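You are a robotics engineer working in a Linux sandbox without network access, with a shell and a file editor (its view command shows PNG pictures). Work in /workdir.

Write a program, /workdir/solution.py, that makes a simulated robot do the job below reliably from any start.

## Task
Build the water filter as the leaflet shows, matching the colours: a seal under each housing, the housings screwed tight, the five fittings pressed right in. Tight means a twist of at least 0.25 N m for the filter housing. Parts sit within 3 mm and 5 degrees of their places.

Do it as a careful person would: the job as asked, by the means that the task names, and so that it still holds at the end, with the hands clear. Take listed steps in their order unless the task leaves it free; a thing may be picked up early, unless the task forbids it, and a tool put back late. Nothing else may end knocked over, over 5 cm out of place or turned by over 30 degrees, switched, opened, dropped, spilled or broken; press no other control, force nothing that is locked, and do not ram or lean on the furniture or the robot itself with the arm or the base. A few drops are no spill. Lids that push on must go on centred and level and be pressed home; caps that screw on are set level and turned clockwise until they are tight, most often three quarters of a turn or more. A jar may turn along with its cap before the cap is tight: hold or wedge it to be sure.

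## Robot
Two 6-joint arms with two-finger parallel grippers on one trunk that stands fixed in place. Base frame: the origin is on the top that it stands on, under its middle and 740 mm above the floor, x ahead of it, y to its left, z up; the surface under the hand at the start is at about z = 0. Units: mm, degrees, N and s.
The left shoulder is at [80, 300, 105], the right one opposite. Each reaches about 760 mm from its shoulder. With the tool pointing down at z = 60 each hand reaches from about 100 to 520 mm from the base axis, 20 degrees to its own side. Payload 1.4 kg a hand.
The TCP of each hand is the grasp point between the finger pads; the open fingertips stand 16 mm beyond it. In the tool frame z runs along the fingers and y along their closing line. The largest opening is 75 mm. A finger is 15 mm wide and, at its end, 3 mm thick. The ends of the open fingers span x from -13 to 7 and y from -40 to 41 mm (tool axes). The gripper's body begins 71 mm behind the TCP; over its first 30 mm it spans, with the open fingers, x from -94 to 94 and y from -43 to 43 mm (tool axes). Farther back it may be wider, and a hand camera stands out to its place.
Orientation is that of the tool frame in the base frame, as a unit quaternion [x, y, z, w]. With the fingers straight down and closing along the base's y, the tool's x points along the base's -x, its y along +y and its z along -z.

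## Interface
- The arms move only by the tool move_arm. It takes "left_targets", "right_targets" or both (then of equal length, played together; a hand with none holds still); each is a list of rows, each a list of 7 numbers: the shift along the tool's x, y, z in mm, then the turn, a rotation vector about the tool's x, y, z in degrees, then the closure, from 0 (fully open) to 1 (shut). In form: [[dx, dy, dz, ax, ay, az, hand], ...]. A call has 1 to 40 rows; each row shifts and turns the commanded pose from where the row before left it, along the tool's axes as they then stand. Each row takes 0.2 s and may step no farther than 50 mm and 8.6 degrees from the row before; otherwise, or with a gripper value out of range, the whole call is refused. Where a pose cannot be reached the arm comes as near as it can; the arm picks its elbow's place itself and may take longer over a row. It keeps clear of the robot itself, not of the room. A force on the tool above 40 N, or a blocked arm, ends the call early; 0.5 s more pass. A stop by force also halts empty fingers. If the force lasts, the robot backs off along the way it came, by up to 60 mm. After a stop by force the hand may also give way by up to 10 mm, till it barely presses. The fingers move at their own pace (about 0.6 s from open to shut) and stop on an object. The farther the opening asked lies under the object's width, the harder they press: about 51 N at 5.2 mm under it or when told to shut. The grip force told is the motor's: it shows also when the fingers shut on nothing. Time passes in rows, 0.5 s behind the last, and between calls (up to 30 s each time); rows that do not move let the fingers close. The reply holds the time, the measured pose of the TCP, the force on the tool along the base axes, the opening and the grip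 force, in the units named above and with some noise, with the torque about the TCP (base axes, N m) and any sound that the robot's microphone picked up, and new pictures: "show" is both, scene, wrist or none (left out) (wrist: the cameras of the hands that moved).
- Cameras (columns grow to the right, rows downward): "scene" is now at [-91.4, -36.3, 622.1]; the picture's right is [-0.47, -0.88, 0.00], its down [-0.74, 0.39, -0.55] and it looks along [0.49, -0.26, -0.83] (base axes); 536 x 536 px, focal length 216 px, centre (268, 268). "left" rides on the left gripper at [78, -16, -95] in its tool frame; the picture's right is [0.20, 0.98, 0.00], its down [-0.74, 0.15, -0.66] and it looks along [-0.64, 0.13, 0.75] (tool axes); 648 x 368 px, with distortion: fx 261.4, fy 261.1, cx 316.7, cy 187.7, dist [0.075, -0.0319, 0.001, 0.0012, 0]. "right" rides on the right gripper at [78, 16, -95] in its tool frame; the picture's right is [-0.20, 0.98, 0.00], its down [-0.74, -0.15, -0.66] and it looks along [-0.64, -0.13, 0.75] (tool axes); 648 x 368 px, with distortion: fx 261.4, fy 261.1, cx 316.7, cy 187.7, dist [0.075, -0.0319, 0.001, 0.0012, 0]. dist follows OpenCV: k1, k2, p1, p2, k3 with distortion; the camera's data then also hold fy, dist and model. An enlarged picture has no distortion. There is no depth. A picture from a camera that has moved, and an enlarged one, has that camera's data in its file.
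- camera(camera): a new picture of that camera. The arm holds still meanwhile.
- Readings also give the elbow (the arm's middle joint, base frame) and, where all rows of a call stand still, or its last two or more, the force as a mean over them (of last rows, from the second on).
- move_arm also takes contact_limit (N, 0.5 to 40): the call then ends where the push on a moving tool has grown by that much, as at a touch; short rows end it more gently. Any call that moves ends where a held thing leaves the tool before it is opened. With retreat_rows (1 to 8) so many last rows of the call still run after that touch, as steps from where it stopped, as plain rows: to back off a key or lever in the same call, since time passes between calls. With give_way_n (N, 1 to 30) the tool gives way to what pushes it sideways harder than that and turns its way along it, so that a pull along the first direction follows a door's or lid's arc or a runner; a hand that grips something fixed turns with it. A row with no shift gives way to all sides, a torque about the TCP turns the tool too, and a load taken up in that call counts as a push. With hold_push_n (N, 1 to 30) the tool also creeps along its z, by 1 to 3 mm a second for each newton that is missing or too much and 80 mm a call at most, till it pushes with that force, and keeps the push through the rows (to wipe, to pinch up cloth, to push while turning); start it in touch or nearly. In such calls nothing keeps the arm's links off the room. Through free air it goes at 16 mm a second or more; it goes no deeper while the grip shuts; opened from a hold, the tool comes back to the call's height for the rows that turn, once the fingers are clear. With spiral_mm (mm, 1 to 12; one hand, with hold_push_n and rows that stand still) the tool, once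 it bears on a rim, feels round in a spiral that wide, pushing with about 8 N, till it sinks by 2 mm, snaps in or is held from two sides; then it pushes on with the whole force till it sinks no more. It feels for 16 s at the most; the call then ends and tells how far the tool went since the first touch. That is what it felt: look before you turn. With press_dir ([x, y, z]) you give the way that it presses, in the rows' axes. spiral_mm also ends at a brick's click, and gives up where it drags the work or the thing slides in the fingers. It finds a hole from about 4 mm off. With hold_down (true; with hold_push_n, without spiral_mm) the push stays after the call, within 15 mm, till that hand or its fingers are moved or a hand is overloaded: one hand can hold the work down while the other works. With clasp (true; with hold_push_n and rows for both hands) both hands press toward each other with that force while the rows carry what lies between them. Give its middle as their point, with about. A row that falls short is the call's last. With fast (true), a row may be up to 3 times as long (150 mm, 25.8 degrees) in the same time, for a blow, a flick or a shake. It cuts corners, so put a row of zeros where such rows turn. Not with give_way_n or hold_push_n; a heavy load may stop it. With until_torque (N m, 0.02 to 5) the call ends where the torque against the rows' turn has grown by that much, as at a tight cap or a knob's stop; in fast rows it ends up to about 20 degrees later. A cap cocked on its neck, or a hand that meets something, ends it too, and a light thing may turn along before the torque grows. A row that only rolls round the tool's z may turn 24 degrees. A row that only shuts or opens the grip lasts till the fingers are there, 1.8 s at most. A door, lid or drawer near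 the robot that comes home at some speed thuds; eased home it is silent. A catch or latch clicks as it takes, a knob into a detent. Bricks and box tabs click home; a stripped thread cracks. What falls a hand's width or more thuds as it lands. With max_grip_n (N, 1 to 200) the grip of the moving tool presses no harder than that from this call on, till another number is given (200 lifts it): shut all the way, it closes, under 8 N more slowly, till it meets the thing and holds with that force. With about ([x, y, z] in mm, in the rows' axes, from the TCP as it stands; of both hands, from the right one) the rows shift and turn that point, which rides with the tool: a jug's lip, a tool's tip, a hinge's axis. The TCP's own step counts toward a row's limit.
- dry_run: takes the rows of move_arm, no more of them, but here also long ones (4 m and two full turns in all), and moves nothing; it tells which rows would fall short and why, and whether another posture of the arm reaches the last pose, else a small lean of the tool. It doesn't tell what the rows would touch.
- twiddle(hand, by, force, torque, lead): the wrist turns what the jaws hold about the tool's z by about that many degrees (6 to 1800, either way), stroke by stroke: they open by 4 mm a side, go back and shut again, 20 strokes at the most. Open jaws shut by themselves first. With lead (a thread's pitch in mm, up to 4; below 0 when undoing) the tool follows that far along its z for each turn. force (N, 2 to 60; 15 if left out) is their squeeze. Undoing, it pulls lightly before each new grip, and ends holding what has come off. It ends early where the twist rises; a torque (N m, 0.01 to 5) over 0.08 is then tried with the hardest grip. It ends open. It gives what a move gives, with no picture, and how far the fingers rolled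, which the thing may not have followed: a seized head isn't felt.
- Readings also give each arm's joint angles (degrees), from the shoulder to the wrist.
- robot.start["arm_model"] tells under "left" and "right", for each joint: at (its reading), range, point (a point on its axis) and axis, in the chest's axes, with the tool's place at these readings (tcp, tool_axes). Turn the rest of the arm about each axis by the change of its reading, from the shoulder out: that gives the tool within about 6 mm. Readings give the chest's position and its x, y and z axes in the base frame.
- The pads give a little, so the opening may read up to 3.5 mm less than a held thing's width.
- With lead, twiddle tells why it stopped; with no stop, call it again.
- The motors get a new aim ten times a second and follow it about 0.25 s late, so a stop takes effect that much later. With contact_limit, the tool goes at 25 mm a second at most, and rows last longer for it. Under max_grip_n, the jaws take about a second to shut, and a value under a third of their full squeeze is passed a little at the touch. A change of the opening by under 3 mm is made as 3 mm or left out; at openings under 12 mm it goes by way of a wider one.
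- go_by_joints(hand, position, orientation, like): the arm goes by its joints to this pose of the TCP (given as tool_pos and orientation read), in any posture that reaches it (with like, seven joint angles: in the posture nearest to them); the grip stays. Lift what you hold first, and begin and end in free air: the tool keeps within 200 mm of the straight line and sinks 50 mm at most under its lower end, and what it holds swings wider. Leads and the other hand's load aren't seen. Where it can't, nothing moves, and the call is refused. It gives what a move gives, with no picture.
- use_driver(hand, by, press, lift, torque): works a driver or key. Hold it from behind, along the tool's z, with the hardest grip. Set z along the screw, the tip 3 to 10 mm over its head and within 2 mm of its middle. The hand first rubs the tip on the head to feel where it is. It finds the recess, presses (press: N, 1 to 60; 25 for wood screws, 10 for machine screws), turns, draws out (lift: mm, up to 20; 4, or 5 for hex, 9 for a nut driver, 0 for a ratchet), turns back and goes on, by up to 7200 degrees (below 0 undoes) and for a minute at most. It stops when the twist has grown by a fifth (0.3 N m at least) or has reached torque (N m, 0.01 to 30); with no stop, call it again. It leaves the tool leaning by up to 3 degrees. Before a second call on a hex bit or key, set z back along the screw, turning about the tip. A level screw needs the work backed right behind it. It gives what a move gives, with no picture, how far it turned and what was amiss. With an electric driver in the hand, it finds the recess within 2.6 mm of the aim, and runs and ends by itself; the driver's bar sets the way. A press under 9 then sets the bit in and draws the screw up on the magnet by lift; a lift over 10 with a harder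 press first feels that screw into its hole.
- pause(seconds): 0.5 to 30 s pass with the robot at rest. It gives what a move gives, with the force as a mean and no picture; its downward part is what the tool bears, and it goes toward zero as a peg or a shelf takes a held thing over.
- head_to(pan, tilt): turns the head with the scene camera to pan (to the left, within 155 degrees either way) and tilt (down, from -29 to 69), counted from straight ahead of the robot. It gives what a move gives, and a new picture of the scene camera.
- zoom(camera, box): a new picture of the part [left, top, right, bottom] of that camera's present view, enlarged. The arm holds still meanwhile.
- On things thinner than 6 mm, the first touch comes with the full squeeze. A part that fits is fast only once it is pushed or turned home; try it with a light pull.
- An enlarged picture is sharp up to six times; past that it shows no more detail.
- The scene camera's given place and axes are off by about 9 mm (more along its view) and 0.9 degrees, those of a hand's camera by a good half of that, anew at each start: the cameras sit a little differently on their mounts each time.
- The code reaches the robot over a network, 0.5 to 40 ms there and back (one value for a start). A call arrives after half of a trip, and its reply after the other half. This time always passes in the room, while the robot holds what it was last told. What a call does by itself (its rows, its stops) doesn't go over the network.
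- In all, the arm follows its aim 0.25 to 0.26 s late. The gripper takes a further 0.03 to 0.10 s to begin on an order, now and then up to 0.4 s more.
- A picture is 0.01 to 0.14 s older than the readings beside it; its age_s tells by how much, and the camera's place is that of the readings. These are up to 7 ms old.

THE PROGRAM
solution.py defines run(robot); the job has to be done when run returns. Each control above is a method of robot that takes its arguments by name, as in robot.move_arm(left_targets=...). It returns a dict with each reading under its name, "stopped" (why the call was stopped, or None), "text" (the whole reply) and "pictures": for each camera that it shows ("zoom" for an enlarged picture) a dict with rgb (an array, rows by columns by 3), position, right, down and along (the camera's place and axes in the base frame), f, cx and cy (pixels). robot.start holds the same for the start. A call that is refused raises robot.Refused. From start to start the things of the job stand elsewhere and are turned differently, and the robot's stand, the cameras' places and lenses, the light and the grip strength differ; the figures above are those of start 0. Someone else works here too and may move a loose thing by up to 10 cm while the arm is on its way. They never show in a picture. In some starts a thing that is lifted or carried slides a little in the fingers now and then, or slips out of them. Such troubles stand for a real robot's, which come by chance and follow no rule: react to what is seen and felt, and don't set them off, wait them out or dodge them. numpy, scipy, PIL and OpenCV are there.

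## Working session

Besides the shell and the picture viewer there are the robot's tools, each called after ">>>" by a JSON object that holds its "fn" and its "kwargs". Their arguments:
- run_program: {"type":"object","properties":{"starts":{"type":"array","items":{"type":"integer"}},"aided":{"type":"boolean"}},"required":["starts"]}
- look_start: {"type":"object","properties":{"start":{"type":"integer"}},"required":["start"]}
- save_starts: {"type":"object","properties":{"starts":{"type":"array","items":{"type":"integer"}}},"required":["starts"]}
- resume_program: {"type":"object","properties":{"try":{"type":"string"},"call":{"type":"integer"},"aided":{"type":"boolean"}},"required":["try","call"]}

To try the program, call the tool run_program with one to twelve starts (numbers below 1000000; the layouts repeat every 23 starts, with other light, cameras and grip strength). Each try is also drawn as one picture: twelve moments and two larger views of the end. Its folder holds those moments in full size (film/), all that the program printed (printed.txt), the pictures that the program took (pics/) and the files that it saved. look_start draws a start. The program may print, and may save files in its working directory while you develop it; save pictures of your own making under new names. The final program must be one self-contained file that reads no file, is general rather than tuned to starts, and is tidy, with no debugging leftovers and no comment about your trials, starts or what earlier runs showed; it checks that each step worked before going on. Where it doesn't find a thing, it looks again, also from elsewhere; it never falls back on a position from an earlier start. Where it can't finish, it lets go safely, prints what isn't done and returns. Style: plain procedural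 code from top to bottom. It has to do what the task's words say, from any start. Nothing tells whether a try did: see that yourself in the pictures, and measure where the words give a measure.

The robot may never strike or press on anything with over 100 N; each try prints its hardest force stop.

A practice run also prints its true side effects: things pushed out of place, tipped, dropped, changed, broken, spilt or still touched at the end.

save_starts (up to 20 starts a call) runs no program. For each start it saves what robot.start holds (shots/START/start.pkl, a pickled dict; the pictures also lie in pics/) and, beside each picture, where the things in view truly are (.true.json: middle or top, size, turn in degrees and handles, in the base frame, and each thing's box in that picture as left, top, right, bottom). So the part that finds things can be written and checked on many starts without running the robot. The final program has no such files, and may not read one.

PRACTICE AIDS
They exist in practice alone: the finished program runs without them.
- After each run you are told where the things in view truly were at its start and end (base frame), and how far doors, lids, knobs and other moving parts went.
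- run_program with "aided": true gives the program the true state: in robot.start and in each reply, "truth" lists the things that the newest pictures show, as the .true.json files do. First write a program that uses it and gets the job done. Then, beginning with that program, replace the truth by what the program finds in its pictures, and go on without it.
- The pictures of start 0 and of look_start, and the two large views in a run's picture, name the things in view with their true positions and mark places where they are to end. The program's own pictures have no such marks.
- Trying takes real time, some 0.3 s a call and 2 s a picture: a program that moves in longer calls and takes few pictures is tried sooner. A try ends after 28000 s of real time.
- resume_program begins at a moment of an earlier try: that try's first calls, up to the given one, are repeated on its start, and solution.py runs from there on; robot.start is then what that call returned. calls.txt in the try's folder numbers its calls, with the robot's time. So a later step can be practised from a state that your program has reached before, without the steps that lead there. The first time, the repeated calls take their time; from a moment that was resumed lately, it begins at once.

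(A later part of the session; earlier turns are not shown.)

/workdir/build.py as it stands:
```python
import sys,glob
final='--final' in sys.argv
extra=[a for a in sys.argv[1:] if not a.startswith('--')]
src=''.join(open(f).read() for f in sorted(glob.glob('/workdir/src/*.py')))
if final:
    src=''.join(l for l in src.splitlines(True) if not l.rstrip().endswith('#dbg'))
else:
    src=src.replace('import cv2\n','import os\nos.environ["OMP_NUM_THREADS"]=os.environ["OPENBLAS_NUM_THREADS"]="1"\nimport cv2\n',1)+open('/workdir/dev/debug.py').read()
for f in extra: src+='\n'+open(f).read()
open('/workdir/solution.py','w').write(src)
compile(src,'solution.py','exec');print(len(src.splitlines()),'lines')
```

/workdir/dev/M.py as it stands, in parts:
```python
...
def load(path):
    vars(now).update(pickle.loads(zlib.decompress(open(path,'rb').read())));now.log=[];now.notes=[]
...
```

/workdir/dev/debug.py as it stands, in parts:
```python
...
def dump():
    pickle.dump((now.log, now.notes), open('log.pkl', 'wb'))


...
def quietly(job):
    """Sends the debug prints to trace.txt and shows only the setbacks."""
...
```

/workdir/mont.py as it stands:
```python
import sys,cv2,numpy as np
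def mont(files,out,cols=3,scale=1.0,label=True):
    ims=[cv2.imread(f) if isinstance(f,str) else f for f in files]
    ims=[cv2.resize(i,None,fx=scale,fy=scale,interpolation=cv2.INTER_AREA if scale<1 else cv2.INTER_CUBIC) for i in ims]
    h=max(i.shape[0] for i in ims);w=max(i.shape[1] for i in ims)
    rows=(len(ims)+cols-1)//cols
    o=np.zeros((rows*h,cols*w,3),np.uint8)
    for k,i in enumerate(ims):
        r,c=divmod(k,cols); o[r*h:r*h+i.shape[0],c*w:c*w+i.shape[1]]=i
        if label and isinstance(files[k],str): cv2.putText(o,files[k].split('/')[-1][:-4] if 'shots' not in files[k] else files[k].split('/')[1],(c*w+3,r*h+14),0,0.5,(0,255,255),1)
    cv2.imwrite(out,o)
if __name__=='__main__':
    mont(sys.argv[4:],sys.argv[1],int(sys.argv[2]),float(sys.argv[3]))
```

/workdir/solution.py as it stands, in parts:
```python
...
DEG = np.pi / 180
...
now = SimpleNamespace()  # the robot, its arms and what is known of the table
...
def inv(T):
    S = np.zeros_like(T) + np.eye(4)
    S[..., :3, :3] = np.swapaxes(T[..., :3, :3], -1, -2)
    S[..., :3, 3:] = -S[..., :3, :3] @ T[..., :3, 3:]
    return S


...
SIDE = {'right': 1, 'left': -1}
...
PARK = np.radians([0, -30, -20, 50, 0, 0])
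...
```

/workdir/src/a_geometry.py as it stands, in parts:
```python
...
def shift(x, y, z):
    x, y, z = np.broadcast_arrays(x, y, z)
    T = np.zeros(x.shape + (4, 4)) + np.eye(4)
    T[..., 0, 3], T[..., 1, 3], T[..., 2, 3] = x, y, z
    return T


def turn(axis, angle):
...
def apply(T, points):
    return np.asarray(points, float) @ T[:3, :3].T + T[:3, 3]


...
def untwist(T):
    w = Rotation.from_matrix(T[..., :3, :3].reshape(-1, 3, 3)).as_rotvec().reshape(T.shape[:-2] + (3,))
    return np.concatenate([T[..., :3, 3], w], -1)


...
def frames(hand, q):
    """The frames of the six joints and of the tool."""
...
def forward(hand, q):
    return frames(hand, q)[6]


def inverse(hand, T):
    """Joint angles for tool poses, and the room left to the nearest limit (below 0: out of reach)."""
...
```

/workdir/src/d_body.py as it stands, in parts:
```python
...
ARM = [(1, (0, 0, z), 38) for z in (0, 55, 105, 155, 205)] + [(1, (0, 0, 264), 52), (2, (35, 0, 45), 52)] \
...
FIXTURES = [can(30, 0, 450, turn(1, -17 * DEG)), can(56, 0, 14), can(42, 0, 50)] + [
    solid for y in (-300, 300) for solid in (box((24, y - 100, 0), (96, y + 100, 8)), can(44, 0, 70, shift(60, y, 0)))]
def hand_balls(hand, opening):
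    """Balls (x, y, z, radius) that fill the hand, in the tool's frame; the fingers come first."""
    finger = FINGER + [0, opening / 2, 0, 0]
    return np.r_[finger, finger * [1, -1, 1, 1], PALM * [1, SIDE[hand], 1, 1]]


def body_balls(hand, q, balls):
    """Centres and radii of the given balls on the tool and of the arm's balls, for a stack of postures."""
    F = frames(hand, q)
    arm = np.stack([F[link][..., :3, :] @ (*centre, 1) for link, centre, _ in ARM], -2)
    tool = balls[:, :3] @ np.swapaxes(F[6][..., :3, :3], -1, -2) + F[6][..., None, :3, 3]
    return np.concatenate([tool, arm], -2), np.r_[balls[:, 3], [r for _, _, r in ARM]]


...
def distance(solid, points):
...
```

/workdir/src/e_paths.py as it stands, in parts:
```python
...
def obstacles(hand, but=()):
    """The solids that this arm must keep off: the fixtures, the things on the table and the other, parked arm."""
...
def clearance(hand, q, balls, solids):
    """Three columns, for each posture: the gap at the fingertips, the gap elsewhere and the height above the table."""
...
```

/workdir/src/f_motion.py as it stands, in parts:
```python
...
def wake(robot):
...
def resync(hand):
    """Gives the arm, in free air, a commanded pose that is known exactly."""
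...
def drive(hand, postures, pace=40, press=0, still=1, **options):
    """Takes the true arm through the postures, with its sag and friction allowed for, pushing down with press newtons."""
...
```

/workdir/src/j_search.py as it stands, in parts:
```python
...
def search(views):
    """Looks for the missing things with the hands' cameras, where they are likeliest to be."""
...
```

>>> {"fn": "run_program", "kwargs": {"starts": [22]}}

```text
start 22: the program ran to its end; ended at 16 s after 144 calls; force stops 0; side effects: none; picture: runs/031_start22/film.png
truly, at the start (base frame, mm): filter base middle [293.0, -115.0, 27.0], turned -90.0 degrees; seal ring middle [426.0, -28.0, 19.0], turned 90.0 degrees; sediment cartridge middle [138.0, -73.0, 48.0], turned 131.0 degrees; seal ring middle [426.0, -115.0, 19.0], turned 90.0 degrees; carbon cartridge middle [512.0, 23.0, 48.0], turned 30.0 degrees; seal ring middle [426.0, -202.0, 19.0], turned 90.0 degrees; resin cartridge middle [273.0, 86.0, 48.0], turned -132.0 degrees; filter housing middle [144.0, 61.0, 28.0], turned -22.0 degrees; filter housing middle [362.0, 106.0, 28.0], turned 146.0 degrees; filter housing middle [475.0, 154.0, 28.0], turned 40.0 degrees; inlet elbow middle [499.0, -261.0, 8.0], turned -90.0 degrees; pressure gauge middle [609.0, -357.0, 19.0], turned -109.0 degrees; drain bung middle [494.0, -111.0, 11.0], turned -88.0 degrees; tap knob middle [413.0, -408.0, 15.0], turned -66.0 degrees; swan spout middle [258.0, -360.0, 75.0], turned -90.0 degrees; pilot nozzle middle [398.0, 300.0, 38.0], turned 90.0 degrees
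truly, at the end (base frame, mm): filter base middle [293.0, -115.0, 27.0], turned -90.0 degrees; seal ring middle [426.0, -28.0, 19.0], turned 90.0 degrees; sediment cartridge middle [138.0, -73.0, 48.0], turned 131.0 degrees; seal ring middle [426.0, -115.0, 19.0], turned 90.0 degrees; carbon cartridge middle [512.0, 23.0, 48.0], turned 30.0 degrees; seal ring middle [426.0, -202.0, 19.0], turned 90.0 degrees; resin cartridge middle [273.0, 86.0, 48.0], turned -132.0 degrees; filter housing middle [144.0, 61.0, 28.0], turned -22.0 degrees; filter housing middle [362.0, 106.0, 28.0], turned 146.0 degrees; filter housing middle [475.0, 154.0, 28.0], turned 40.0 degrees; inlet elbow middle [499.0, -261.0, 8.0], turned -90.0 degrees; pressure gauge middle [609.0, -357.0, 19.0], turned -109.0 degrees; drain bung middle [494.0, -111.0, 11.0], turned -88.0 degrees; tap knob middle [413.0, -408.0, 15.0], turned -66.0 degrees; swan spout middle [258.0, -360.0, 75.0], turned -90.0 degrees
 calls 4 cpu 2
```

```bash
cd /workdir && cat > /tmp/t.py <<'E'
exec(open('/workdir/dev/M.py').read())
import re
out=pickle.load(open('/workdir/runs/031_start22/probe.pkl','rb'))
print(out[0][2][:700]);print(out[75][2][:700])
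E
python /tmp/t.py
```

```text
right hand would fall short: row 6, 7, 8, 9, 10, 11, 12, 13, 14, 15, 16, 17, 18, 19, 20, 21, 22, 23, 24, 25, 26, 27, 28, 29, 30, 31, 32, 33, 34, 35, 36, 37, 38, 39, 40 (row 6: the arm would meet the robot's body; short by 38.0 mm and 10.0 degrees; no clear posture reaches the last pose from here)
left hand would fall short: row 31, 32, 33, 34, 35, 36, 37, 38, 39, 40 (row 31: the arm would meet the robot's body; short by 17.0 mm and 3.0 degrees; no clear posture reaches the last pose from here)
```

```bash
cd /workdir && cat > /tmp/t.py <<'E'
exec(open('/workdir/dev/M.py').read())
import re
out=pickle.load(open('/workdir/runs/031_start22/probe.pkl','rb'))
D=[]
for hand,qs,r in out:
    m=re.search(r'\(row (\d+): (.*?); short by ([\d.]+)',r)
    if m and 'body' in m[2]: D.append((hand,qs[int(m[1])-1],qs[int(m[1])],int(m[1])))
    else: print(hand,qs[8]/DEG,r[-150:]) if len(D)<20 else 0
print(len(D))
for hand,a,b,k in D[::2]:
    F=frames(hand,b)
    c,r=body_balls(hand,b[None],hand_balls(hand,75));c=c[0]
    g=distance(FIXTURES[0],c)-r
    print(hand[0],k,(b/DEG).round(),'elb',F[2][:3,3].round(),'j4',F[3][:3,3].round(),'j5',F[4][:3,3].round(),'tcp',F[6][:3,3].round(),'%.0f'%g.min(),g.argmin()-len(r))
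E
python /tmp/t.py | sed 's/\. / /g; s/\.]/]/g; s/  */ /g' | head -60
```

```text
right [ 45 38.47 -22.51 17.48 47.72 27.83] mm and 3.0 degrees; no clear posture reaches the last pose from here; it does with the tool turned by [3.0, -12.0, -8.0] degrees about the base axes)
right [ 45 42.58 -18.44 -8.44 25.88 -67.08] , 35, 36, 37, 38, 39, 40 (row 21: the arm would meet the other arm; short by 8.0 mm and 1.0 degrees; another posture of the arm reaches the last pose)
right [ 45 -30.15 52.95 42.92 -0.51 -74.02] every row is in reach
right [ 45 41.03 -34.36 62.94 -1.67 107.51] mm and 2.0 degrees; no clear posture reaches the last pose from here; it does with the tool turned by [13.0, -6.0, -4.0] degrees about the base axes)
right [ 45 18.44 10.38 -17.05 -13.96 -109.93] 0 mm and 2.0 degrees; no clear posture reaches the last pose from here; it does with the tool turned by [13.0, 4.0, -6.0] degrees about the base axes)
right [ 45 42.08 -44.05 77.38 27.61 71.23] mm and 1.0 degrees; no clear posture reaches the last pose from here; it does with the tool turned by [25.0, 6.0, -15.0] degrees about the base axes)
right [ 45 41.66 -54.77 51.82 10.35 71.71] mm and 1.0 degrees; no clear posture reaches the last pose from here; it does with the tool turned by [24.0, 11.0, -13.0] degrees about the base axes)
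right [ 45 21.49 16.49 -15.35 33.92 -48.38] 0 mm and 1.0 degrees; no clear posture reaches the last pose from here; it does with the tool turned by [7.0, 7.0, -12.0] degrees about the base axes)
right [ 45 41.9 1.96 -0.54 -64.1 -106.06] .0 mm and 2.0 degrees; no clear posture reaches the last pose from here; it does with the tool turned by [-9.0, 9.0, 8.0] degrees about the base axes)
96
r 6 [34 3 47 74 21 25] elb [ 87 -282 369] j4 [ 257 -169 221] j5 [ 222 -192 159] tcp [ 83 -193 58] 142 -104
r 26 [ 90 12 12 38 52 -78] elb [ 60 -226 363] j4 [ 60 22 321] j5 [ 60 57 255] tcp [-45 113 131] -8 -75
r 21 [78 5 32 23 1 64] elb [ 69 -260 368] j4 [119 -34 269] j5 [127 2 205] tcp [100 76 52] 3 -14
r 30 [100 4 33 74 -24 -57] elb [ 54 -263 368] j4 [ 13 -35 270] j5 [ 18 -60 200] tcp [ 129 -112 80] -12 -1
r 7 [39 33 54 52 63 14] elb [ 187 -196 326] j4 [ 243 -150 85] j5 [ 200 -185 36] tcp [ 43 -116 25] 60 -107
r 29 [ 98 14 21 38 -24 -43] elb [ 49 -216 361] j4 [ 18 17 268] j5 [ 16 38 197] tcp [109 59 54] 19 -73
r 7 [ 39 21 59 58 43 -46] elb [ 147 -229 352] j4 [ 228 -162 123] j5 [ 187 -196 73] tcp [ 32 -205 -3] 113 -75
r 25 [ 88 -8 25 0 54 -50] elb [ 59 -315 367] j4 [ 70 -63 352] j5 [ 73 7 330] tcp [-37 123 266] 3 -75
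r 28 [ 95 18 -10 40 25 35] elb [ 51 -197 355] j4 [ 29 53 378] j5 [ 25 102 323] tcp [-73 159 193] -10 -14
r 22 [ 80 -17 30 11 62 55] elb [ 50 -357 357] j4 [ 94 -108 363] j5 [106 -41 333] tcp [-50 18 292] -2 -104
r 32 [105 13 4 24 48 -72] elb [ 40 -224 363] j4 [-25 19 348] j5 [-40 72 299] tcp [-158 142 196] 6 -3
r 29 [ 98 -8 -1 68 23 -50] elb [ 62 -318 366] j4 [ 32 -89 466] j5 [ 27 -50 402] tcp [-14 8 246] -2 -75
r 29 [ 98 6 35 67 -27 -76] elb [ 54 -255 368] j4 [ 25 -32 252] j5 [ 28 -55 182] tcp [146 -91 62] -5 -1
r 26 [ 90 16 47 73 -41 -103] elb [ 60 -205 358] j4 [ 60 -41 167] j5 [ 60 -94 115] tcp [ 202 -157 41] 22 -1
r 26 [ 90 6 51 -30 20 -44] elb [ 60 -254 368] j4 [ 60 -70 195] j5 [ 60 -4 161] tcp [ 32 130 57] 21 -72
r 22 [ 80 -6 45 67 -17 69] elb [ 59 -308 368] j4 [ 98 -82 262] j5 [ 95 -101 191] tcp [ 93 -161 30] 86 -1
r 25 [ 88 -25 51 11 10 1] elb [ 56 -392 344] j4 [ 67 -146 290] j5 [ 69 -87 246] tcp [ 44 18 112] 3 -88
r 27 [ 92 21 18 68 -31 -51] elb [ 55 -185 351] j4 [ 45 42 243] j5 [ 46 20 172] tcp [164 -37 61] 29 -31
r 7 [ 39 4 51 73 39 -20] elb [ 90 -275 368] j4 [ 237 -155 202] j5 [ 201 -184 144] tcp [ 50 -187 61] 126 -79
r 28 [ 95 29 -13 66 -5 12] elb [ 47 -152 335] j4 [ 25 100 327] j5 [ 24 111 253] tcp [30 93 82] -3 -14
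r 7 [ 39 58 50 71 40 -34] elb [ 249 -146 245] j4 [ 236 -156 -6] j5 [ 178 -203 -9] tcp [ 11 -227 23] 112 -75
r 25 [ 88 -6 52 -10 -3 -81] elb [ 60 -305 368] j4 [ 69 -93 232] j5 [ 72 -34 188] tcp [129 91 85] 26 -75
r 20 [ 75 -38 61 7 51 102] elb [ 23 -438 313] j4 [ 87 -198 272] j5 [ 104 -136 235] tcp [-31 -32 208] 7 -104
r 8 [ 45 68 51 69 39 -34] elb [ 248 -112 202] j4 [ 200 -160 -41] j5 [ 148 -212 -30] tcp [ -10 -248 27] 123 -75
l 30 [-100 37 -9 54 66 -23] elb [ 29 123 315] j4 [ -14 -118 254] j5 [ -15 -128 181] tcp [ 132 -125 92] 21 -14
l 6 [-34 -23 44 65 42 -4] elb [ -9 346 348] j4 [199 207 315] j5 [203 205 241] tcp [234 316 113] 239 -13
l 31 [-102 17 17 50 60 20] elb [ 39 206 358] j4 [-12 -26 272] j5 [-14 -35 199] tcp [141 -36 126] -5 -19
l 33 [-108 17 -4 31 27 -76] elb [ 30 206 357] j4 [-45 -34 357] j5 [-61 -84 305] tcp [ -58 -201 179] -4 -3
l 31 [-102 -33 49 -11 3 101] elb [ 87 422 325] j4 [ 33 176 317] j5 [ 17 104 312] tcp [ 31 -67 307] 4 -38
l 22 [-80 -39 68 -13 -40 51] elb [ 35 443 311] j4 [ 77 203 246] j5 [ 89 133 225] tcp [ 33 -14 158] 6 -66
l 26 [-90 20 -16 73 -62 103] elb [ 60 189 353] j4 [ 60 -60 393] j5 [ 60 -76 321] tcp [ -67 -111 210] -1 -38
l 33 [-108 19 -8 28 -38 -38] elb [ 28 200 355] j4 [-47 -40 370] j5 [-65 -96 325] tcp [-203 -125 227] 1 -3
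l 7 [-39 26 54 61 32 -39] elb [165 214 342] j4 [244 149 112] j5 [200 185 65] tcp [131 325 -7] 205 -14
l 31 [-102 -4 49 -5 49 54] elb [ 60 300 368] j4 [ 13 89 238] j5 [ 1 34 191] tcp [137 -43 118] -10 -1
l 29 [-98 27 -24 71 -66 33] elb [ 42 161 340] j4 [ 9 -84 387] j5 [ 7 -104 316] tcp [-133 -73 220] -5 -14
l 32 [-105 8 13 -15 -67 75] elb [ 45 245 366] j4 [-19 4 332] j5 [-38 -67 324] tcp [-197 -130 301] 2 -18
l 19 [ -72 -8 32 24 -70 -100] elb [ 56 314 367] j4 [130 78 320] j5 [145 31 264] tcp [-14 -35 258] 1 -104
l 28 [-95 18 29 74 67 -26] elb [ 51 199 356] j4 [ 33 -12 218] j5 [ 36 26 155] tcp [188 89 104] -1 -1
l 33 [-108 22 -12 33 31 32] elb [ 24 187 350] j4 [-51 -53 365] j5 [ -67 -104 314] tcp [ 13 -201 197] 4 -3
l 22 [-80 30 1 21 -20 41] elb [ 86 150 333] j4 [128 -88 260] j5 [ 136 -133 203] tcp [ 122 -216 52] 135 -5
l 20 [-75 21 12 55 -45 81] elb [ 90 188 351] j4 [152 -42 266] j5 [152 -43 192] tcp [ 67 -62 44] 26 -70
l 8 [-45 -30 57 66 -24 -5] elb [-20 380 333] j4 [153 207 276] j5 [151 209 202] tcp [ 66 196 53] 137 -58
l 29 [-98 23 -15 52 -15 -3] elb [ 44 179 348] j4 [ 11 -70 374] j5 [ 7 -106 309] tcp [ -43 -141 148] -6 -14
l 8 [-45 -6 60 74 18 89] elb [ 55 305 368] j4 [191 169 204] j5 [158 202 146] tcp [160 331 33] 201 -1
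l 33 [-108 -1 -23 80 -10 68] elb [ 56 286 369] j4 [ -4 96 523] j5 [-17 57 462] tcp [-30 -24 310] -4 -32
l 17 [-68 -5 43 15 -65 -48] elb [ 60 301 368] j4 [148 88 264] j5 [165 47 206] tcp [ 14 -18 155] 9 -104
l 24 [-85 -2 30 77 -64 18] elb [ 61 288 369] j4 [ 82 45 305] j5 [ 81 64 234] tcp [-68 114 163] 0 -38
l 25 [-88 4 -7 64 -31 -75] elb [ 62 262 368] j4 [ 72 21 442] j5 [ 74 -15 377] tcp [-45 -70 265] -6 -14
```

```bash
cd /workdir && cat > /tmp/t.py <<'E'
exec(open('/workdir/dev/M.py').read())
import re
out=pickle.load(open('/workdir/runs/031_start22/probe.pkl','rb'))
vars(now).update(things=[],fields=[],wall=-900,base=shift(3000,0,0))
D=[]
for hand,qs,r in out:
    m=re.search(r'\(row (\d+): (.*?); short by ([\d.]+)',r)
    if m and 'meet' in m[2]:
        k=int(m[1]);g=clearance(hand,qs[k-1:k+1],hand_balls(hand,75),obstacles(hand))[:,:2].min(1)
        F=frames(hand,qs[k])
        if g[1]>4: print(hand[0],k,m[2][-9:],(qs[k]/DEG).round(),'j4',F[3][:3,3].round(),'j5',F[4][:3,3].round(),'tcp',F[6][:3,3].round(),'cam',apply(F[6],(83,0,-99)).round(),g.round())
q=np.radians([-89.9,44.1,-2.7,50.7,68.5,84.9]);F=frames('left',q);print([f[:3,3].round() for f in F],apply(F[6],(83,0,-99)).round(),apply(F[6],(-83,0,-99)).round(),clearance('left',q[None],hand_balls('left',20),obstacles('left')))
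E
python /tmp/t.py | sed 's/\. / /g; s/\.]/]/g; s/  */ /g' | head -60
```

```text
r 6 ot's body [34 3 47 74 21 25] j4 [ 257 -169 221] j5 [ 222 -192 159] tcp [ 83 -193 58] cam [ 82 -197 187] [26 20]
r 32 other arm [105 42 -44 77 28 71] j4 [-54 125 369] j5 [-59 143 298] tcp [-174 131 170] cam [-182 70 284] [ 4 12]
r 21 other arm [ 78 21 16 -15 34 -48] j4 [135 39 247] j5 [150 105 219] tcp [115 249 132] cam [205 163 99] [23 18]
r 7 ot's body [39 33 54 52 63 14] j4 [ 243 -150 85] j5 [ 200 -185 36] tcp [ 43 -116 25] cam [ 89 -180 127] [26 5]
r 29 ot's body [ 98 14 21 38 -24 -43] j4 [ 18 17 268] j5 [ 16 38 197] tcp [109 59 54] cam [132 -29 146] [15 8]
r 23 ot's body [ 82 20 21 13 31 -59] j4 [104 31 239] j5 [109 74 179] tcp [ 66 157 34] cam [169 80 48] [25 23]
r 32 ot's body [105 13 4 24 48 -72] j4 [-25 19 348] j5 [-40 72 299] tcp [-158 142 196] cam [-30 153 181] [20 6]
r 23 other arm [ 82 16 5 -7 64 -66] j4 [105 39 329] j5 [114 111 311] tcp [ -4 228 269] cam [119 229 230] [19 6]
r 22 other arm [ 80 46 -25 14 -49 58] j4 [140 154 253] j5 [150 213 210] tcp [267 291 111] cam [142 277 82] [26 5]
r 26 ot's body [ 90 6 51 -30 20 -44] j4 [ 60 -70 195] j5 [ 60 -4 161] tcp [ 32 130 57] cam [120 37 37] [12 6]
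r 22 ot's body [ 80 -6 45 67 -17 69] j4 [ 98 -82 262] j5 [ 95 -101 191] tcp [ 93 -161 30] cam [ -10 -153 107] [20 19]
r 27 ot's body [ 92 21 18 68 -31 -51] j4 [ 45 42 243] j5 [ 46 20 172] tcp [164 -37 61] cam [169 -52 190] [19 11]
r 30 other arm [100 39 -51 67 -12 -24] j4 [-12 106 420] j5 [-19 148 360] tcp [ 23 215 207] cam [ 55 97 248] [19 10]
r 19 ot's body [ 72 12 50 -30 58 -36] j4 [133 -69 176] j5 [152 -9 137] tcp [52 99 49] cam [143 25 -3] [18 6]
r 25 ot's body [ 88 -6 52 -10 -3 -81] j4 [ 69 -93 232] j5 [ 72 -34 188] tcp [129 91 85] cam [202 -2 136] [26 21]
r 21 ot's body [78 12 30 6 4 33] j4 [124 -10 241] j5 [135 37 185] tcp [116 123 36] cam [53 14 68] [13 8]
r 20 ot's body [ 75 -38 61 7 51 102] j4 [ 87 -198 272] j5 [ 104 -136 235] tcp [-31 -32 208] cam [ -31 -136 285] [9 7]
r 24 ot's body [85 -3 4 60 30 72] j4 [ 82 -52 426] j5 [ 85 -15 362] tcp [-29 44 248] cam [-56 -38 344] [14 5]
l 30 ot's body [-100 37 -9 54 66 -23] j4 [ -14 -118 254] j5 [ -15 -128 181] tcp [ 132 -125 92] cam [ 43 -31 93] [18 13]
l 22 ot's body [-80 -39 68 -13 -40 51] j4 [ 77 203 246] j5 [ 89 133 225] tcp [ 33 -14 158] cam [136 51 117] [19 6]
l 39 ot's body [-123 -20 39 59 35 35] j4 [-37 148 330] j5 [-45 136 258] tcp [ 59 82 132] cam [ 92 166 224] [10 8]
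l 22 other arm [-80 53 -46 42 11 -32] j4 [ 143 -173 296] j5 [ 152 -221 240] tcp [ 175 -301 90] cam [ 95 -202 110] [26 8]
l 31 ot's body [-102 30 -13 72 56 -26] j4 [-27 -93 323] j5 [-27 -94 249] tcp [104 -86 138] cam [ 21 10 162] [19 6]
l 32 ot's body [-105 -26 29 23 22 37] j4 [ 21 154 388] j5 [ 4 90 356] tcp [ 57 -43 260] cam [ 99 79 249] [21 7]
l 33 ot's body [-108 22 -12 33 31 32] j4 [-51 -53 365] j5 [ -67 -104 314] tcp [ 13 -201 197] cam [ 37 -76 219] [19 4]
l 22 ot's body [-80 30 1 21 -20 41] j4 [128 -88 260] j5 [ 136 -133 203] tcp [ 122 -216 52] cam [ 189 -107 72] [25 20]
l 20 ot's body [-75 21 12 55 -45 81] j4 [152 -42 266] j5 [152 -43 192] tcp [ 67 -62 44] cam [187 -16 56] [18 5]
l 24 ot's body [-85 10 62 69 56 39] j4 [ 77 103 150] j5 [ 72 161 103] tcp [218 250 86] cam [168 210 198] [19 19]
l 28 ot's body [-95 -17 58 -13 16 4] j4 [ 45 133 243] j5 [ 40 68 210] tcp [ 78 -57 98] cam [67 68 68] [24 11]
l 19 ot's body [-72 32 24 -28 -54 70] j4 [164 -31 162] j5 [184 -93 128] tcp [ 111 -231 55] cam [ 228 -185 27] [18 10]
l 26 ot's body [-90 25 1 42 26 -24] j4 [ 60 -77 294] j5 [ 60 -106 226] tcp [ 117 -130 66] cam [ 44 -31 104] [26 22]
l 17 ot's body [-68 -5 43 15 -65 -48] j4 [148 88 264] j5 [165 47 206] tcp [ 14 -18 155] cam [ 32 102 200] [22 9]
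l 29 ot's body [-98 8 39 27 49 -33] j4 [ 25 33 229] j5 [ 22 13 158] tcp [130 -2 25] cam [37 87 36] [13 6]
l 30 ot's body [-100 -7 20 30 5 88] j4 [ 18 62 371] j5 [ 9 9 320] tcp [ 45 -116 208] cam [132 -52 278] [19 6]
[array([ 60., 300., 0]), array([ 60., 280., 105]), array([ 60., 96., 295]), array([ 61., -127., 178]), array([ 61., -124., 104]), array([ 61., -124., 104]), array([ 232., -120., 84])] [ 170 -116 197] [ 109 -126 43] [[26 26 15.01]]
```

```bash
cd /workdir && cat > /tmp/t.py <<'E'
exec(open('/workdir/dev/M.py').read())
import re
out=pickle.load(open('/workdir/runs/031_start22/probe.pkl','rb'))
vars(now).update(things=[],fields=[],wall=-900,base=shift(3000,0,0))
bad=[];good=[]
for hand,qs,r in out:
    m=re.search(r'\(row (\d+): (.*?); short by ([\d.]+)',r)
    k=int(m[1]) if m else 41
    good.append(body_balls(hand,qs[:k],hand_balls(hand,75)))
    if m and 'body' in m[2]:
        g=clearance(hand,qs[k:k+1],hand_balls(hand,75),obstacles(hand))[:,:2].min(1)
        if g[0]>7: bad.append((body_balls(hand,qs[k:k+1],hand_balls(hand,75)),g[0]))
bad.append((body_balls('left',np.radians([[-90,45,-2.7,50.7,68.5,84.9]]),hand_balls('left',20)),26))
n=len(hand_balls('left',75));keep=np.r_[:n,n+6:n+len(ARM)]
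G=np.concatenate([g[0] for g in good])[:,keep];R=good[0][1][keep]
for x0 in (-30,0,30,60):
  for z0 in (50,105):
    for yl in (150,220,300):
        d=lambda c:np.sqrt((c[...,0]-x0)**2+(c[...,2]-z0)**2+np.maximum(abs(c[...,1])-yl,0)**2)
        print(x0,z0,yl,'good',np.sort((d(G)-R).min(1))[[0,3,10,30]].round(),'bad',np.array([(d(b[0][0,keep])-R).min() for b,_ in bad]).round().astype(int))
print(np.array([g for _,g in bad]).round().astype(int))
E
python /tmp/t.py | sed 's/\. / /g; s/\.]/]/g; s/  */ /g' | head -60
```

```text
-30 50 150 good [-6 -2 12 38] bad [ 97 25 49 36 72 62 57 54 66 105 64 64 92 60 72 64]
-30 50 220 good [-6 -2 12 37] bad [97 25 49 36 72 62 57 54 66 97 64 64 92 60 72 58]
-30 50 300 good [-6 -2 12 37] bad [97 25 49 36 72 62 57 54 66 97 64 64 92 60 72 58]
-30 105 150 good [-12 -10 -6 0] bad [111 21 22 0 47 53 59 44 12 84 71 35 88 42 36 55]
-30 105 220 good [-12 -10 -7 0] bad [111 21 22 0 47 53 59 42 12 71 70 35 88 42 36 49]
-30 105 300 good [-12 -10 -7 0] bad [111 21 22 0 47 53 59 42 12 71 70 35 88 42 36 49]
0 50 150 good [-8 -1 7 26] bad [67 8 22 35 43 37 30 28 59 80 34 35 65 41 63 40]
0 50 220 good [-8 -1 7 26] bad [67 8 22 35 43 37 30 28 59 71 34 35 65 41 63 32]
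0 50 300 good [-8 -1 7 26] bad [67 8 22 35 43 37 30 28 59 71 34 35 65 41 63 32]
0 105 150 good [-14 -11 -8 -3] bad [86 -5 -7 -5 24 23 32 26 9 59 41 8 59 12 10 28]
0 105 220 good [-14 -11 -8 -3] bad [86 -5 -7 -5 24 23 32 26 9 43 40 8 59 12 10 19]
0 105 300 good [-14 -11 -8 -3] bad [86 -5 -7 -5 24 23 32 26 9 43 40 8 59 12 10 19]
30 50 150 good [-7 -4 4 14] bad [37 2 -1 35 14 21 10 12 48 54 4 7 39 33 61 21]
30 50 220 good [-7 -4 2 14] bad [37 2 -1 35 14 21 10 12 48 44 4 7 39 33 61 11]
30 50 300 good [-7 -4 2 14] bad [37 2 -1 35 14 21 10 12 48 44 4 7 39 33 61 11]
30 105 150 good [-17 -13 -9 -5] bad [ 62 -3 0 2 9 -5 13 1 -3 35 12 -5 31 -14 6 -1]
30 105 220 good [-17 -13 -9 -5] bad [ 62 -3 0 2 9 -5 13 1 -3 19 10 -5 31 -14 6 -10]
30 105 300 good [-17 -13 -9 -5] bad [ 62 -3 0 2 9 -5 13 1 -3 19 10 -5 31 -14 6 -10]
60 50 150 good [-18 -14 -6 0] bad [ 8 -6 -6 7 -7 15 14 13 46 30 -25 0 15 16 59 14]
60 50 220 good [-18 -14 -6 0] bad [ 7 -6 -6 7 -7 15 14 13 46 16 -25 0 15 16 59 2]
60 50 300 good [-18 -14 -6 0] bad [ 7 -6 -6 7 -7 15 14 13 46 16 -25 0 15 16 59 2]
60 105 150 good [-23 -20 -14 -8] bad [ 39 -11 -3 8 -7 -10 6 -3 4 14 -16 1 9 -7 5 -24]
60 105 220 good [-23 -20 -14 -8] bad [ 39 -11 -3 8 -7 -10 6 -11 4 -5 -19 1 9 -7 5 -31]
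60 105 300 good [-23 -20 -14 -8] bad [ 39 -11 -3 8 -7 -10 6 -11 4 -5 -19 1 9 -7 5 -31]
[20 8 23 19 11 21 8 13 8 20 19 11 10 22 9 26]
```

```bash
cd /workdir && cat > /tmp/e2.py <<'E'
import re
def go(robot):
    wake(robot)
    for hand in SIDE:
        resync(hand); drive(hand,[PARK])
    out=[]
    def probe(hand,via,a,b):
        arm=now.arms[hand]
        qs=[arm.aim]+list(arm.aim+(a-arm.aim)*np.linspace(0,1,9)[1:,None])+list(a+(b-a)*np.linspace(0,1,33)[1:,None])
        P=forward(hand,np.array(qs)); rows=[[*map(float,untwist(inv(a)@b)/[1,1,1,DEG,DEG,DEG]),0.] for a,b in zip(P,P[1:])]
        try: r=robot.dry_run(**{hand+'_targets':rows})['text']
        except robot.Refused as e: r='REFUSED '+str(e)
        out.append((hand,np.array(qs),r))
    R=np.radians
    for q4 in (20,50,80):
      for q6 in (-110,-85,-55,-25,0,25,55,85,110):
        for q5 in (85,-85):
            probe('left',None,R([0,0,-10,q4,0,q6]),R([0,0,-10,q4,q5,q6]))
    for q1 in (-60,-70,-80,-90,-100):
        probe('left',None,R([q1,10,-2.7,50.7,68.5,85]),R([q1,60,-2.7,50.7,68.5,85]))
    # hand low between the arms, coming in along -x
    for hand in SIDE:
      for y in (0,60,120,180):
        for z in (60,120,200):
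            for lean in (0,45):
                T=shift(330,y*SIDE[hand],z)@turn(2,0)@turn(1,np.pi-lean*DEG)
                arm=now.arms[hand];a,room=inverse(hand,T)
                if room<0: continue
                qs=np.r_[arm.aim+(a-arm.aim)*np.linspace(0,1,9)[:,None],inverse(hand,shift(-np.arange(1,33)*10,0,0)@T)[0]]
                P=forward(hand,np.array(qs)); rows=[[*map(float,untwist(inv(a)@b)/[1,1,1,DEG,DEG,DEG]),0.] for a,b in zip(P,P[1:])]
                try: r=robot.dry_run(**{hand+'_targets':rows})['text']
                except robot.Refused as e: r='REFUSED '+str(e)
                out.append((hand,np.array(qs),r))
    pickle.dump(out,open('probe.pkl','wb'))
def run(robot):
    quietly(lambda: go(robot))
E
python build.py /tmp/e2.py
```

```text
2006 lines
```

>>> {"fn": "resume_program", "kwargs": {"try": "031_start22", "call": 0}}

```text
refused: call: 1 to 144 in that try
```

>>> {"fn": "resume_program", "kwargs": {"try": "031_start22", "call": 1}}

```text
start 22: the program ran to its end; ended at 15 s after 89 calls; force stops 0; side effects: none; picture: runs/032_start22/film.png
truly, at the start (base frame, mm): filter base middle [293.0, -115.0, 27.0], turned -90.0 degrees; seal ring middle [426.0, -28.0, 19.0], turned 90.0 degrees; sediment cartridge middle [138.0, -73.0, 48.0], turned 131.0 degrees; seal ring middle [426.0, -115.0, 19.0], turned 90.0 degrees; carbon cartridge middle [512.0, 23.0, 48.0], turned 30.0 degrees; seal ring middle [426.0, -202.0, 19.0], turned 90.0 degrees; resin cartridge middle [273.0, 86.0, 48.0], turned -132.0 degrees; filter housing middle [144.0, 61.0, 28.0], turned -22.0 degrees; filter housing middle [362.0, 106.0, 28.0], turned 146.0 degrees; filter housing middle [475.0, 154.0, 28.0], turned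 40.0 degrees; inlet elbow middle [499.0, -261.0, 8.0], turned -90.0 degrees; pressure gauge middle [609.0, -357.0, 19.0], turned -109.0 degrees; drain bung middle [494.0, -111.0, 11.0], turned -88.0 degrees; tap knob middle [413.0, -408.0, 15.0], turned -66.0 degrees; swan spout middle [258.0, -360.0, 75.0], turned -90.0 degrees; pilot nozzle middle [398.0, 300.0, 38.0], turned 90.0 degrees
truly, at the end (base frame, mm): filter base middle [293.0, -115.0, 27.0], turned -90.0 degrees; seal ring middle [426.0, -28.0, 19.0], turned 90.0 degrees; sediment cartridge middle [138.0, -73.0, 48.0], turned 131.0 degrees; seal ring middle [426.0, -115.0, 19.0], turned 90.0 degrees; carbon cartridge middle [512.0, 23.0, 48.0], turned 30.0 degrees; seal ring middle [426.0, -202.0, 19.0], turned 90.0 degrees; resin cartridge middle [273.0, 86.0, 48.0], turned -132.0 degrees; filter housing middle [144.0, 61.0, 28.0], turned -22.0 degrees; filter housing middle [362.0, 106.0, 28.0], turned 146.0 degrees; filter housing middle [475.0, 154.0, 28.0], turned 40.0 degrees; inlet elbow middle [499.0, -261.0, 8.0], turned -90.0 degrees; pressure gauge middle [609.0, -357.0, 19.0], turned -109.0 degrees; drain bung middle [494.0, -111.0, 11.0], turned -88.0 degrees; tap knob middle [413.0, -408.0, 15.0], turned -66.0 degrees; swan spout middle [258.0, -360.0, 75.0], turned -90.0 degrees
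 calls 4 cpu 2
```

```bash
cd /workdir && cat > /tmp/t.py <<'E'
exec(open('/workdir/dev/M.py').read())
import re
out=pickle.load(open('/workdir/runs/032_start22/probe.pkl','rb'))
vars(now).update(things=[],fields=[],wall=-900,base=shift(3000,0,0))
line=''
for i,(hand,qs,r) in enumerate(out):
    m=re.search(r'\(row (\d+): (.*?); short by ([\d.]+)',r)
    if not m: 
        if i>=54: print(i,'ok',forward(hand,qs[-1])[:3,3].round(),r[:60])
        continue
    k=int(m[1]);g=clearance(hand,qs[k-1:k+1],hand_balls(hand,75),obstacles(hand))[:,:2].min(1);F=frames(hand,qs[k])
    print(i,hand[0],k,m[2][-12:],(qs[k]/DEG).round(),*(('j5',F[4][:3,3].round(),'tcp',F[6][:3,3].round(),'cam',apply(F[6],(83,0,-99)).round()) if i>=54 else ()),g.round())
E
python /tmp/t.py | sed 's/\. / /g; s/\.]/]/g; s/  */ /g' | head -70
```

```text
54 ok [407 40 -25] every row is in reach
55 ok [357 -16 -25] every row is in reach
56 ok [297 -63 -25] every row is in reach
57 l 31 robot's body [-90 46 -3 51 68 85] j5 [ 60 -124 91] tcp [ 231 -119 71] cam [ 169 -120 184] [26 26]
58 l 27 robot's body [-100 40 -3 51 68 85] j5 [ -14 -117 135] tcp [ 155 -144 114] cam [ 96 -121 227] [23 22]
59 r 32 robot's body [76 10 19 61 -0 76] j5 [134 -0 226] tcp [90 -0 60] cam [ 7 -0 159] [17 8]
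60 r 23 robot's body [ 84 8 25 50 -45 81] j5 [ 94 -0 209] tcp [180 -0 60] cam [51 -0 71] [12 6]
61 r 35 robot's body [82 7 9 75 -0 82] j5 [104 0 286] tcp [ 60 0 120] cam [-23 0 219] [ 6 -3]
62 r 26 robot's body [ 89 6 13 70 -45 89] j5 [ 64 0 269] tcp [150 0 120] cam [ 21 0 131] [22 13]
63 r 27 he shoulder) [ 91 8 -7 90 -45 92] j5 [ 54 -0 349] tcp [140 -0 200] cam [ 11 -0 211] [26 26]
64 r 36 robot's body [85 21 4 65 -0 85] j5 [ 94 60 226] tcp [50 60 60] cam [-33 60 159] [15 5]
65 r 34 robot's body [102 27 1 74 -44 107] j5 [-16 60 209] tcp [70 60 60] cam [-59 60 71] [19 13]
66 r 36 he shoulder) [105 27 -13 91 -43 111] j5 [-36 60 269] tcp [ 50 60 120] cam [-79 60 131] [18 12]
67 r 25 he shoulder) [ 88 21 -24 91 -45 87] j5 [ 74 60 349] tcp [160 60 200] cam [ 31 60 211] [26 26]
68 r 38 robot's body [106 44 -27 88 -43 111] j5 [-56 120 209] tcp [ 30 120 60] cam [-99 120 71] [14 8]
69 r 32 he shoulder) [ 98 38 -31 91 -44 101] j5 [ 4 120 269] tcp [ 90 120 120] cam [-39 120 131] [26 26]
70 r 26 he other arm [ 90 52 -41 79 -45 89] j5 [ 64 180 209] tcp [150 180 60] cam [ 21 180 71] [-2 -9]
71 l 33 robot's body [-78 9 19 61 0 -78] j5 [124 -0 226] tcp [80 0 60] cam [ -3 0 159] [ 8 -1]
72 l 23 robot's body [-84 8 25 50 45 -81] j5 [ 94 0 209] tcp [180 0 60] cam [51 0 71] [12 6]
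73 l 35 robot's body [-82 7 9 75 0 -82] j5 [104 -0 286] tcp [ 60 -0 120] cam [-23 -0 219] [ 6 -3]
74 l 26 robot's body [-89 6 13 70 45 -89] j5 [ 64 -0 269] tcp [150 -0 120] cam [ 21 -0 131] [22 13]
75 l 27 he shoulder) [-91 8 -7 90 45 -92] j5 [ 54 0 349] tcp [140 0 200] cam [ 11 0 211] [26 26]
76 l 36 robot's body [-85 21 4 65 0 -85] j5 [ 94 -60 226] tcp [ 50 -60 60] cam [-33 -60 159] [15 5]
77 l 34 robot's body [-102 27 1 74 44 -107] j5 [-16 -60 209] tcp [ 70 -60 60] cam [-59 -60 71] [19 13]
78 l 36 he shoulder) [-105 27 -13 91 43 -111] j5 [-36 -60 269] tcp [ 50 -60 120] cam [-79 -60 131] [18 12]
79 l 25 he shoulder) [-88 21 -24 91 45 -87] j5 [ 74 -60 349] tcp [160 -60 200] cam [ 31 -60 211] [26 26]
80 l 38 robot's body [-106 44 -27 88 43 -111] j5 [ -56 -120 209] tcp [ 30 -120 60] cam [ -99 -120 71] [14 8]
81 l 32 he shoulder) [ -98 38 -31 91 44 -101] j5 [ 4 -120 269] tcp [ 90 -120 120] cam [ -39 -120 131] [26 26]
82 l 26 he other arm [-90 52 -41 79 45 -89] j5 [ 64 -180 209] tcp [ 150 -180 60] cam [ 21 -180 71] [-2 -9]
```

```bash
cd /workdir && for f in runs/02[1-9]*/trace.txt; do awk -v f=$f '/^PLAN/{k=$3} /^  held/{s=$0; gsub(/[\[\]]/," ",s); n=split(s,a," "); d=sqrt(a[4]^2+a[5]^2+a[6]^2); if (k!="seal" && k!="bung" && (d>3.2||a[7]>4||a[3]<.4)) print substr(f,6,11),k,$0} /slipped|left the tool/{print substr(f,6,11),k,$0}' $f; done | cut -c1-120 | head -50
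```

```text
028_start7/ seal STOP 116 stopped in row 1 (right hand): the held thing left the tool; the commanded pose is now the mea
028_start7/ seal Setback: the right arm was stopped: stopped in row 1 (right hand): the held thing left the tool; the co
028_start7/ seal STOP 126 stopped in row 5 (right hand): the held thing left the tool; the commanded pose is now the mea
028_start7/ seal Setback: the right arm was stopped: stopped in row 5 (right hand): the held thing left the tool; the co
028_start7/ seal Setback: the seal has slipped out
028_start7/ seal Setback: the seal has slipped out
028_start7/ housing STOP 363 stopped in row 32 (right hand): the held thing left the tool; the commanded pose is now the
028_start7/ housing   stroke 363 1240 [326.1   0.7 108.3] [-3.9 -2.9 -3.2] [ 0.  -0.  -0.1] stopped in row 32 (right han
028_start7/ housing STOP 367 stopped in row 38 (right hand): the held thing left the tool; the commanded pose is now the
028_start7/ housing   stroke 367 1330 [338.    0.8 112.2] [-1.5 -1.3 -1.2] [ 0.1 -0.  -0. ] stopped in row 38 (right han
028_start7/ housing STOP 371 stopped in row 34 (right hand): the held thing left the tool; the commanded pose is now the
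028_start7/ housing   stroke 371 1410 [328.6   4.6 109.5] [-1.6 -1.2 -0.8] [ 0.1 -0.  -0.1] stopped in row 34 (right han
028_start7/ housing STOP 375 stopped in row 40 (right hand): the held thing left the tool; the commanded pose is now the
028_start7/ housing   stroke 375 1510 [342.    0.4 112.3] [2.3 3.2 2.1] [ 0.1 -0.   0. ] stopped in row 40 (right hand):
028_start7/ housing STOP 379 stopped in row 37 (right hand): the held thing left the tool; the commanded pose is now the
028_start7/ housing   stroke 379 1600 [334.6   3.  113.8] [4.2 4.2 2.1] [ 0.1 -0.  -0. ] stopped in row 37 (right hand):
028_start7/ housing STOP 389 stopped in row 1 (right hand): the held thing left the tool; the commanded pose is now the 
028_start7/ housing   stroke 389 1860 [338.1  -9.  109.9] [-2.3  0.2 -0.3] [-0.1  0.  -0.1] stopped in row 1 (right hand
028_start7/ housing STOP 393 stopped in row 38 (right hand): the held thing left the tool; the commanded pose is now the
028_start7/ housing   stroke 393 1950 [336.8   3.2 110.5] [2.6 3.1 2.4] [ 0.1 -0.   0. ] stopped in row 38 (right hand):
028_start7/ housing STOP 397 stopped in row 38 (right hand): the held thing left the tool; the commanded pose is now the
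028_start7/ housing   stroke 397 2040 [335.5   2.2 111.8] [0.2 1.2 0.6] [ 0.1  0.  -0. ] stopped in row 38 (right hand):
028_start7/ housing STOP 409 stopped in row 22 (right hand): the held thing left the tool; the commanded pose is now the
028_start7/ housing   stroke 409 90 [328.1  -0.9 115. ] [-2.8 -4.3 -0.9] [ 0.1  0.  -0. ] stopped in row 22 (right hand)
028_start7/ housing STOP 417 stopped in row 22 (right hand): the held thing left the tool; the commanded pose is now the
028_start7/ housing   stroke 417 190 [324.7   0.3 113.9] [-2.5 -2.6 -1.7] [ 0.1 -0.  -0.1] stopped in row 22 (right hand
028_start7/ housing STOP 425 stopped in row 23 (right hand): the held thing left the tool; the commanded pose is now the
028_start7/ housing   stroke 425 330 [329.4   1.9 114.6] [2.5 3.7 1.4] [0.1 0.  0. ] stopped in row 23 (right hand): the
028_start7/ housing STOP 437 stopped in row 29 (right hand): the held thing left the tool; the commanded pose is now the
028_start7/ housing   stroke 437 480 [339.  -12.3 112.5] [-1.8 -3.  -2.3] [-0.1 -0.  -0. ] stopped in row 29 (right hand
028_start7/ housing STOP 445 stopped in row 23 (right hand): the held thing left the tool; the commanded pose is now the
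028_start7/ housing   stroke 445 580 [327.2  -0.7 113.9] [2.  4.4 2.3] [ 0.1  0.  -0. ] stopped in row 23 (right hand): 
028_start7/ housing STOP 465 stopped in row 22 (right hand): the held thing left the tool; the commanded pose is now the
028_start7/ housing   stroke 465 740 [325.    1.5 112.8] [-4.4 -5.  -3.1] [ 0.1 -0.   0. ] stopped in row 22 (right hand
028_start7/ housing   held 519 0.42 [-2.7  0.5  5.1] 0.5
028_start7/ housing   held 522 0.47 [-4.3 -0.4 -1.3] 11.0
028_start7/ housing   held 525 0.28 [-3.7 -0.2  1.2] 0.6
028_start7/ housing   held 528 0.35 [-4.1  2.5  3.1] 2.1
028_start7/ housing   held 530 0.41 [-0.3 -3.4  0.3] 1.8
029_start14 seal Setback: the right arm was stopped in row 1 (right hand): the held thing left the tool
029_start14 seal Setback: the right arm was stopped in row 2 (right hand): the held thing left the tool
029_start14 seal Setback: the right arm was stopped in row 1 (right hand): the held thing left the tool
029_start14 seal Setback: the right arm was stopped in row 1 (right hand): the held thing left the tool
029_start14 seal Setback: the right arm was stopped in row 3 (right hand): the held thing left the tool
029_start14 seal Setback: the right arm was stopped in row 1 (right hand): the held thing left the tool
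029_start14 black   held 261 0.47 [-1.9 -0.5 -0.9] 14.8
029_start14 housing   held 437 0.57 [-1.9  0.3  5.1] 12.6
029_start14 housing   held 439 0.66 [ 1.9 -0.1 -4. ] 3.3
029_start14 housing   held 467 0.30 [ 0.4  1.2 -1.9] 1.4
029_start15 seal Setback: the right arm was stopped in row 1 (right hand): the held thing left the tool
```

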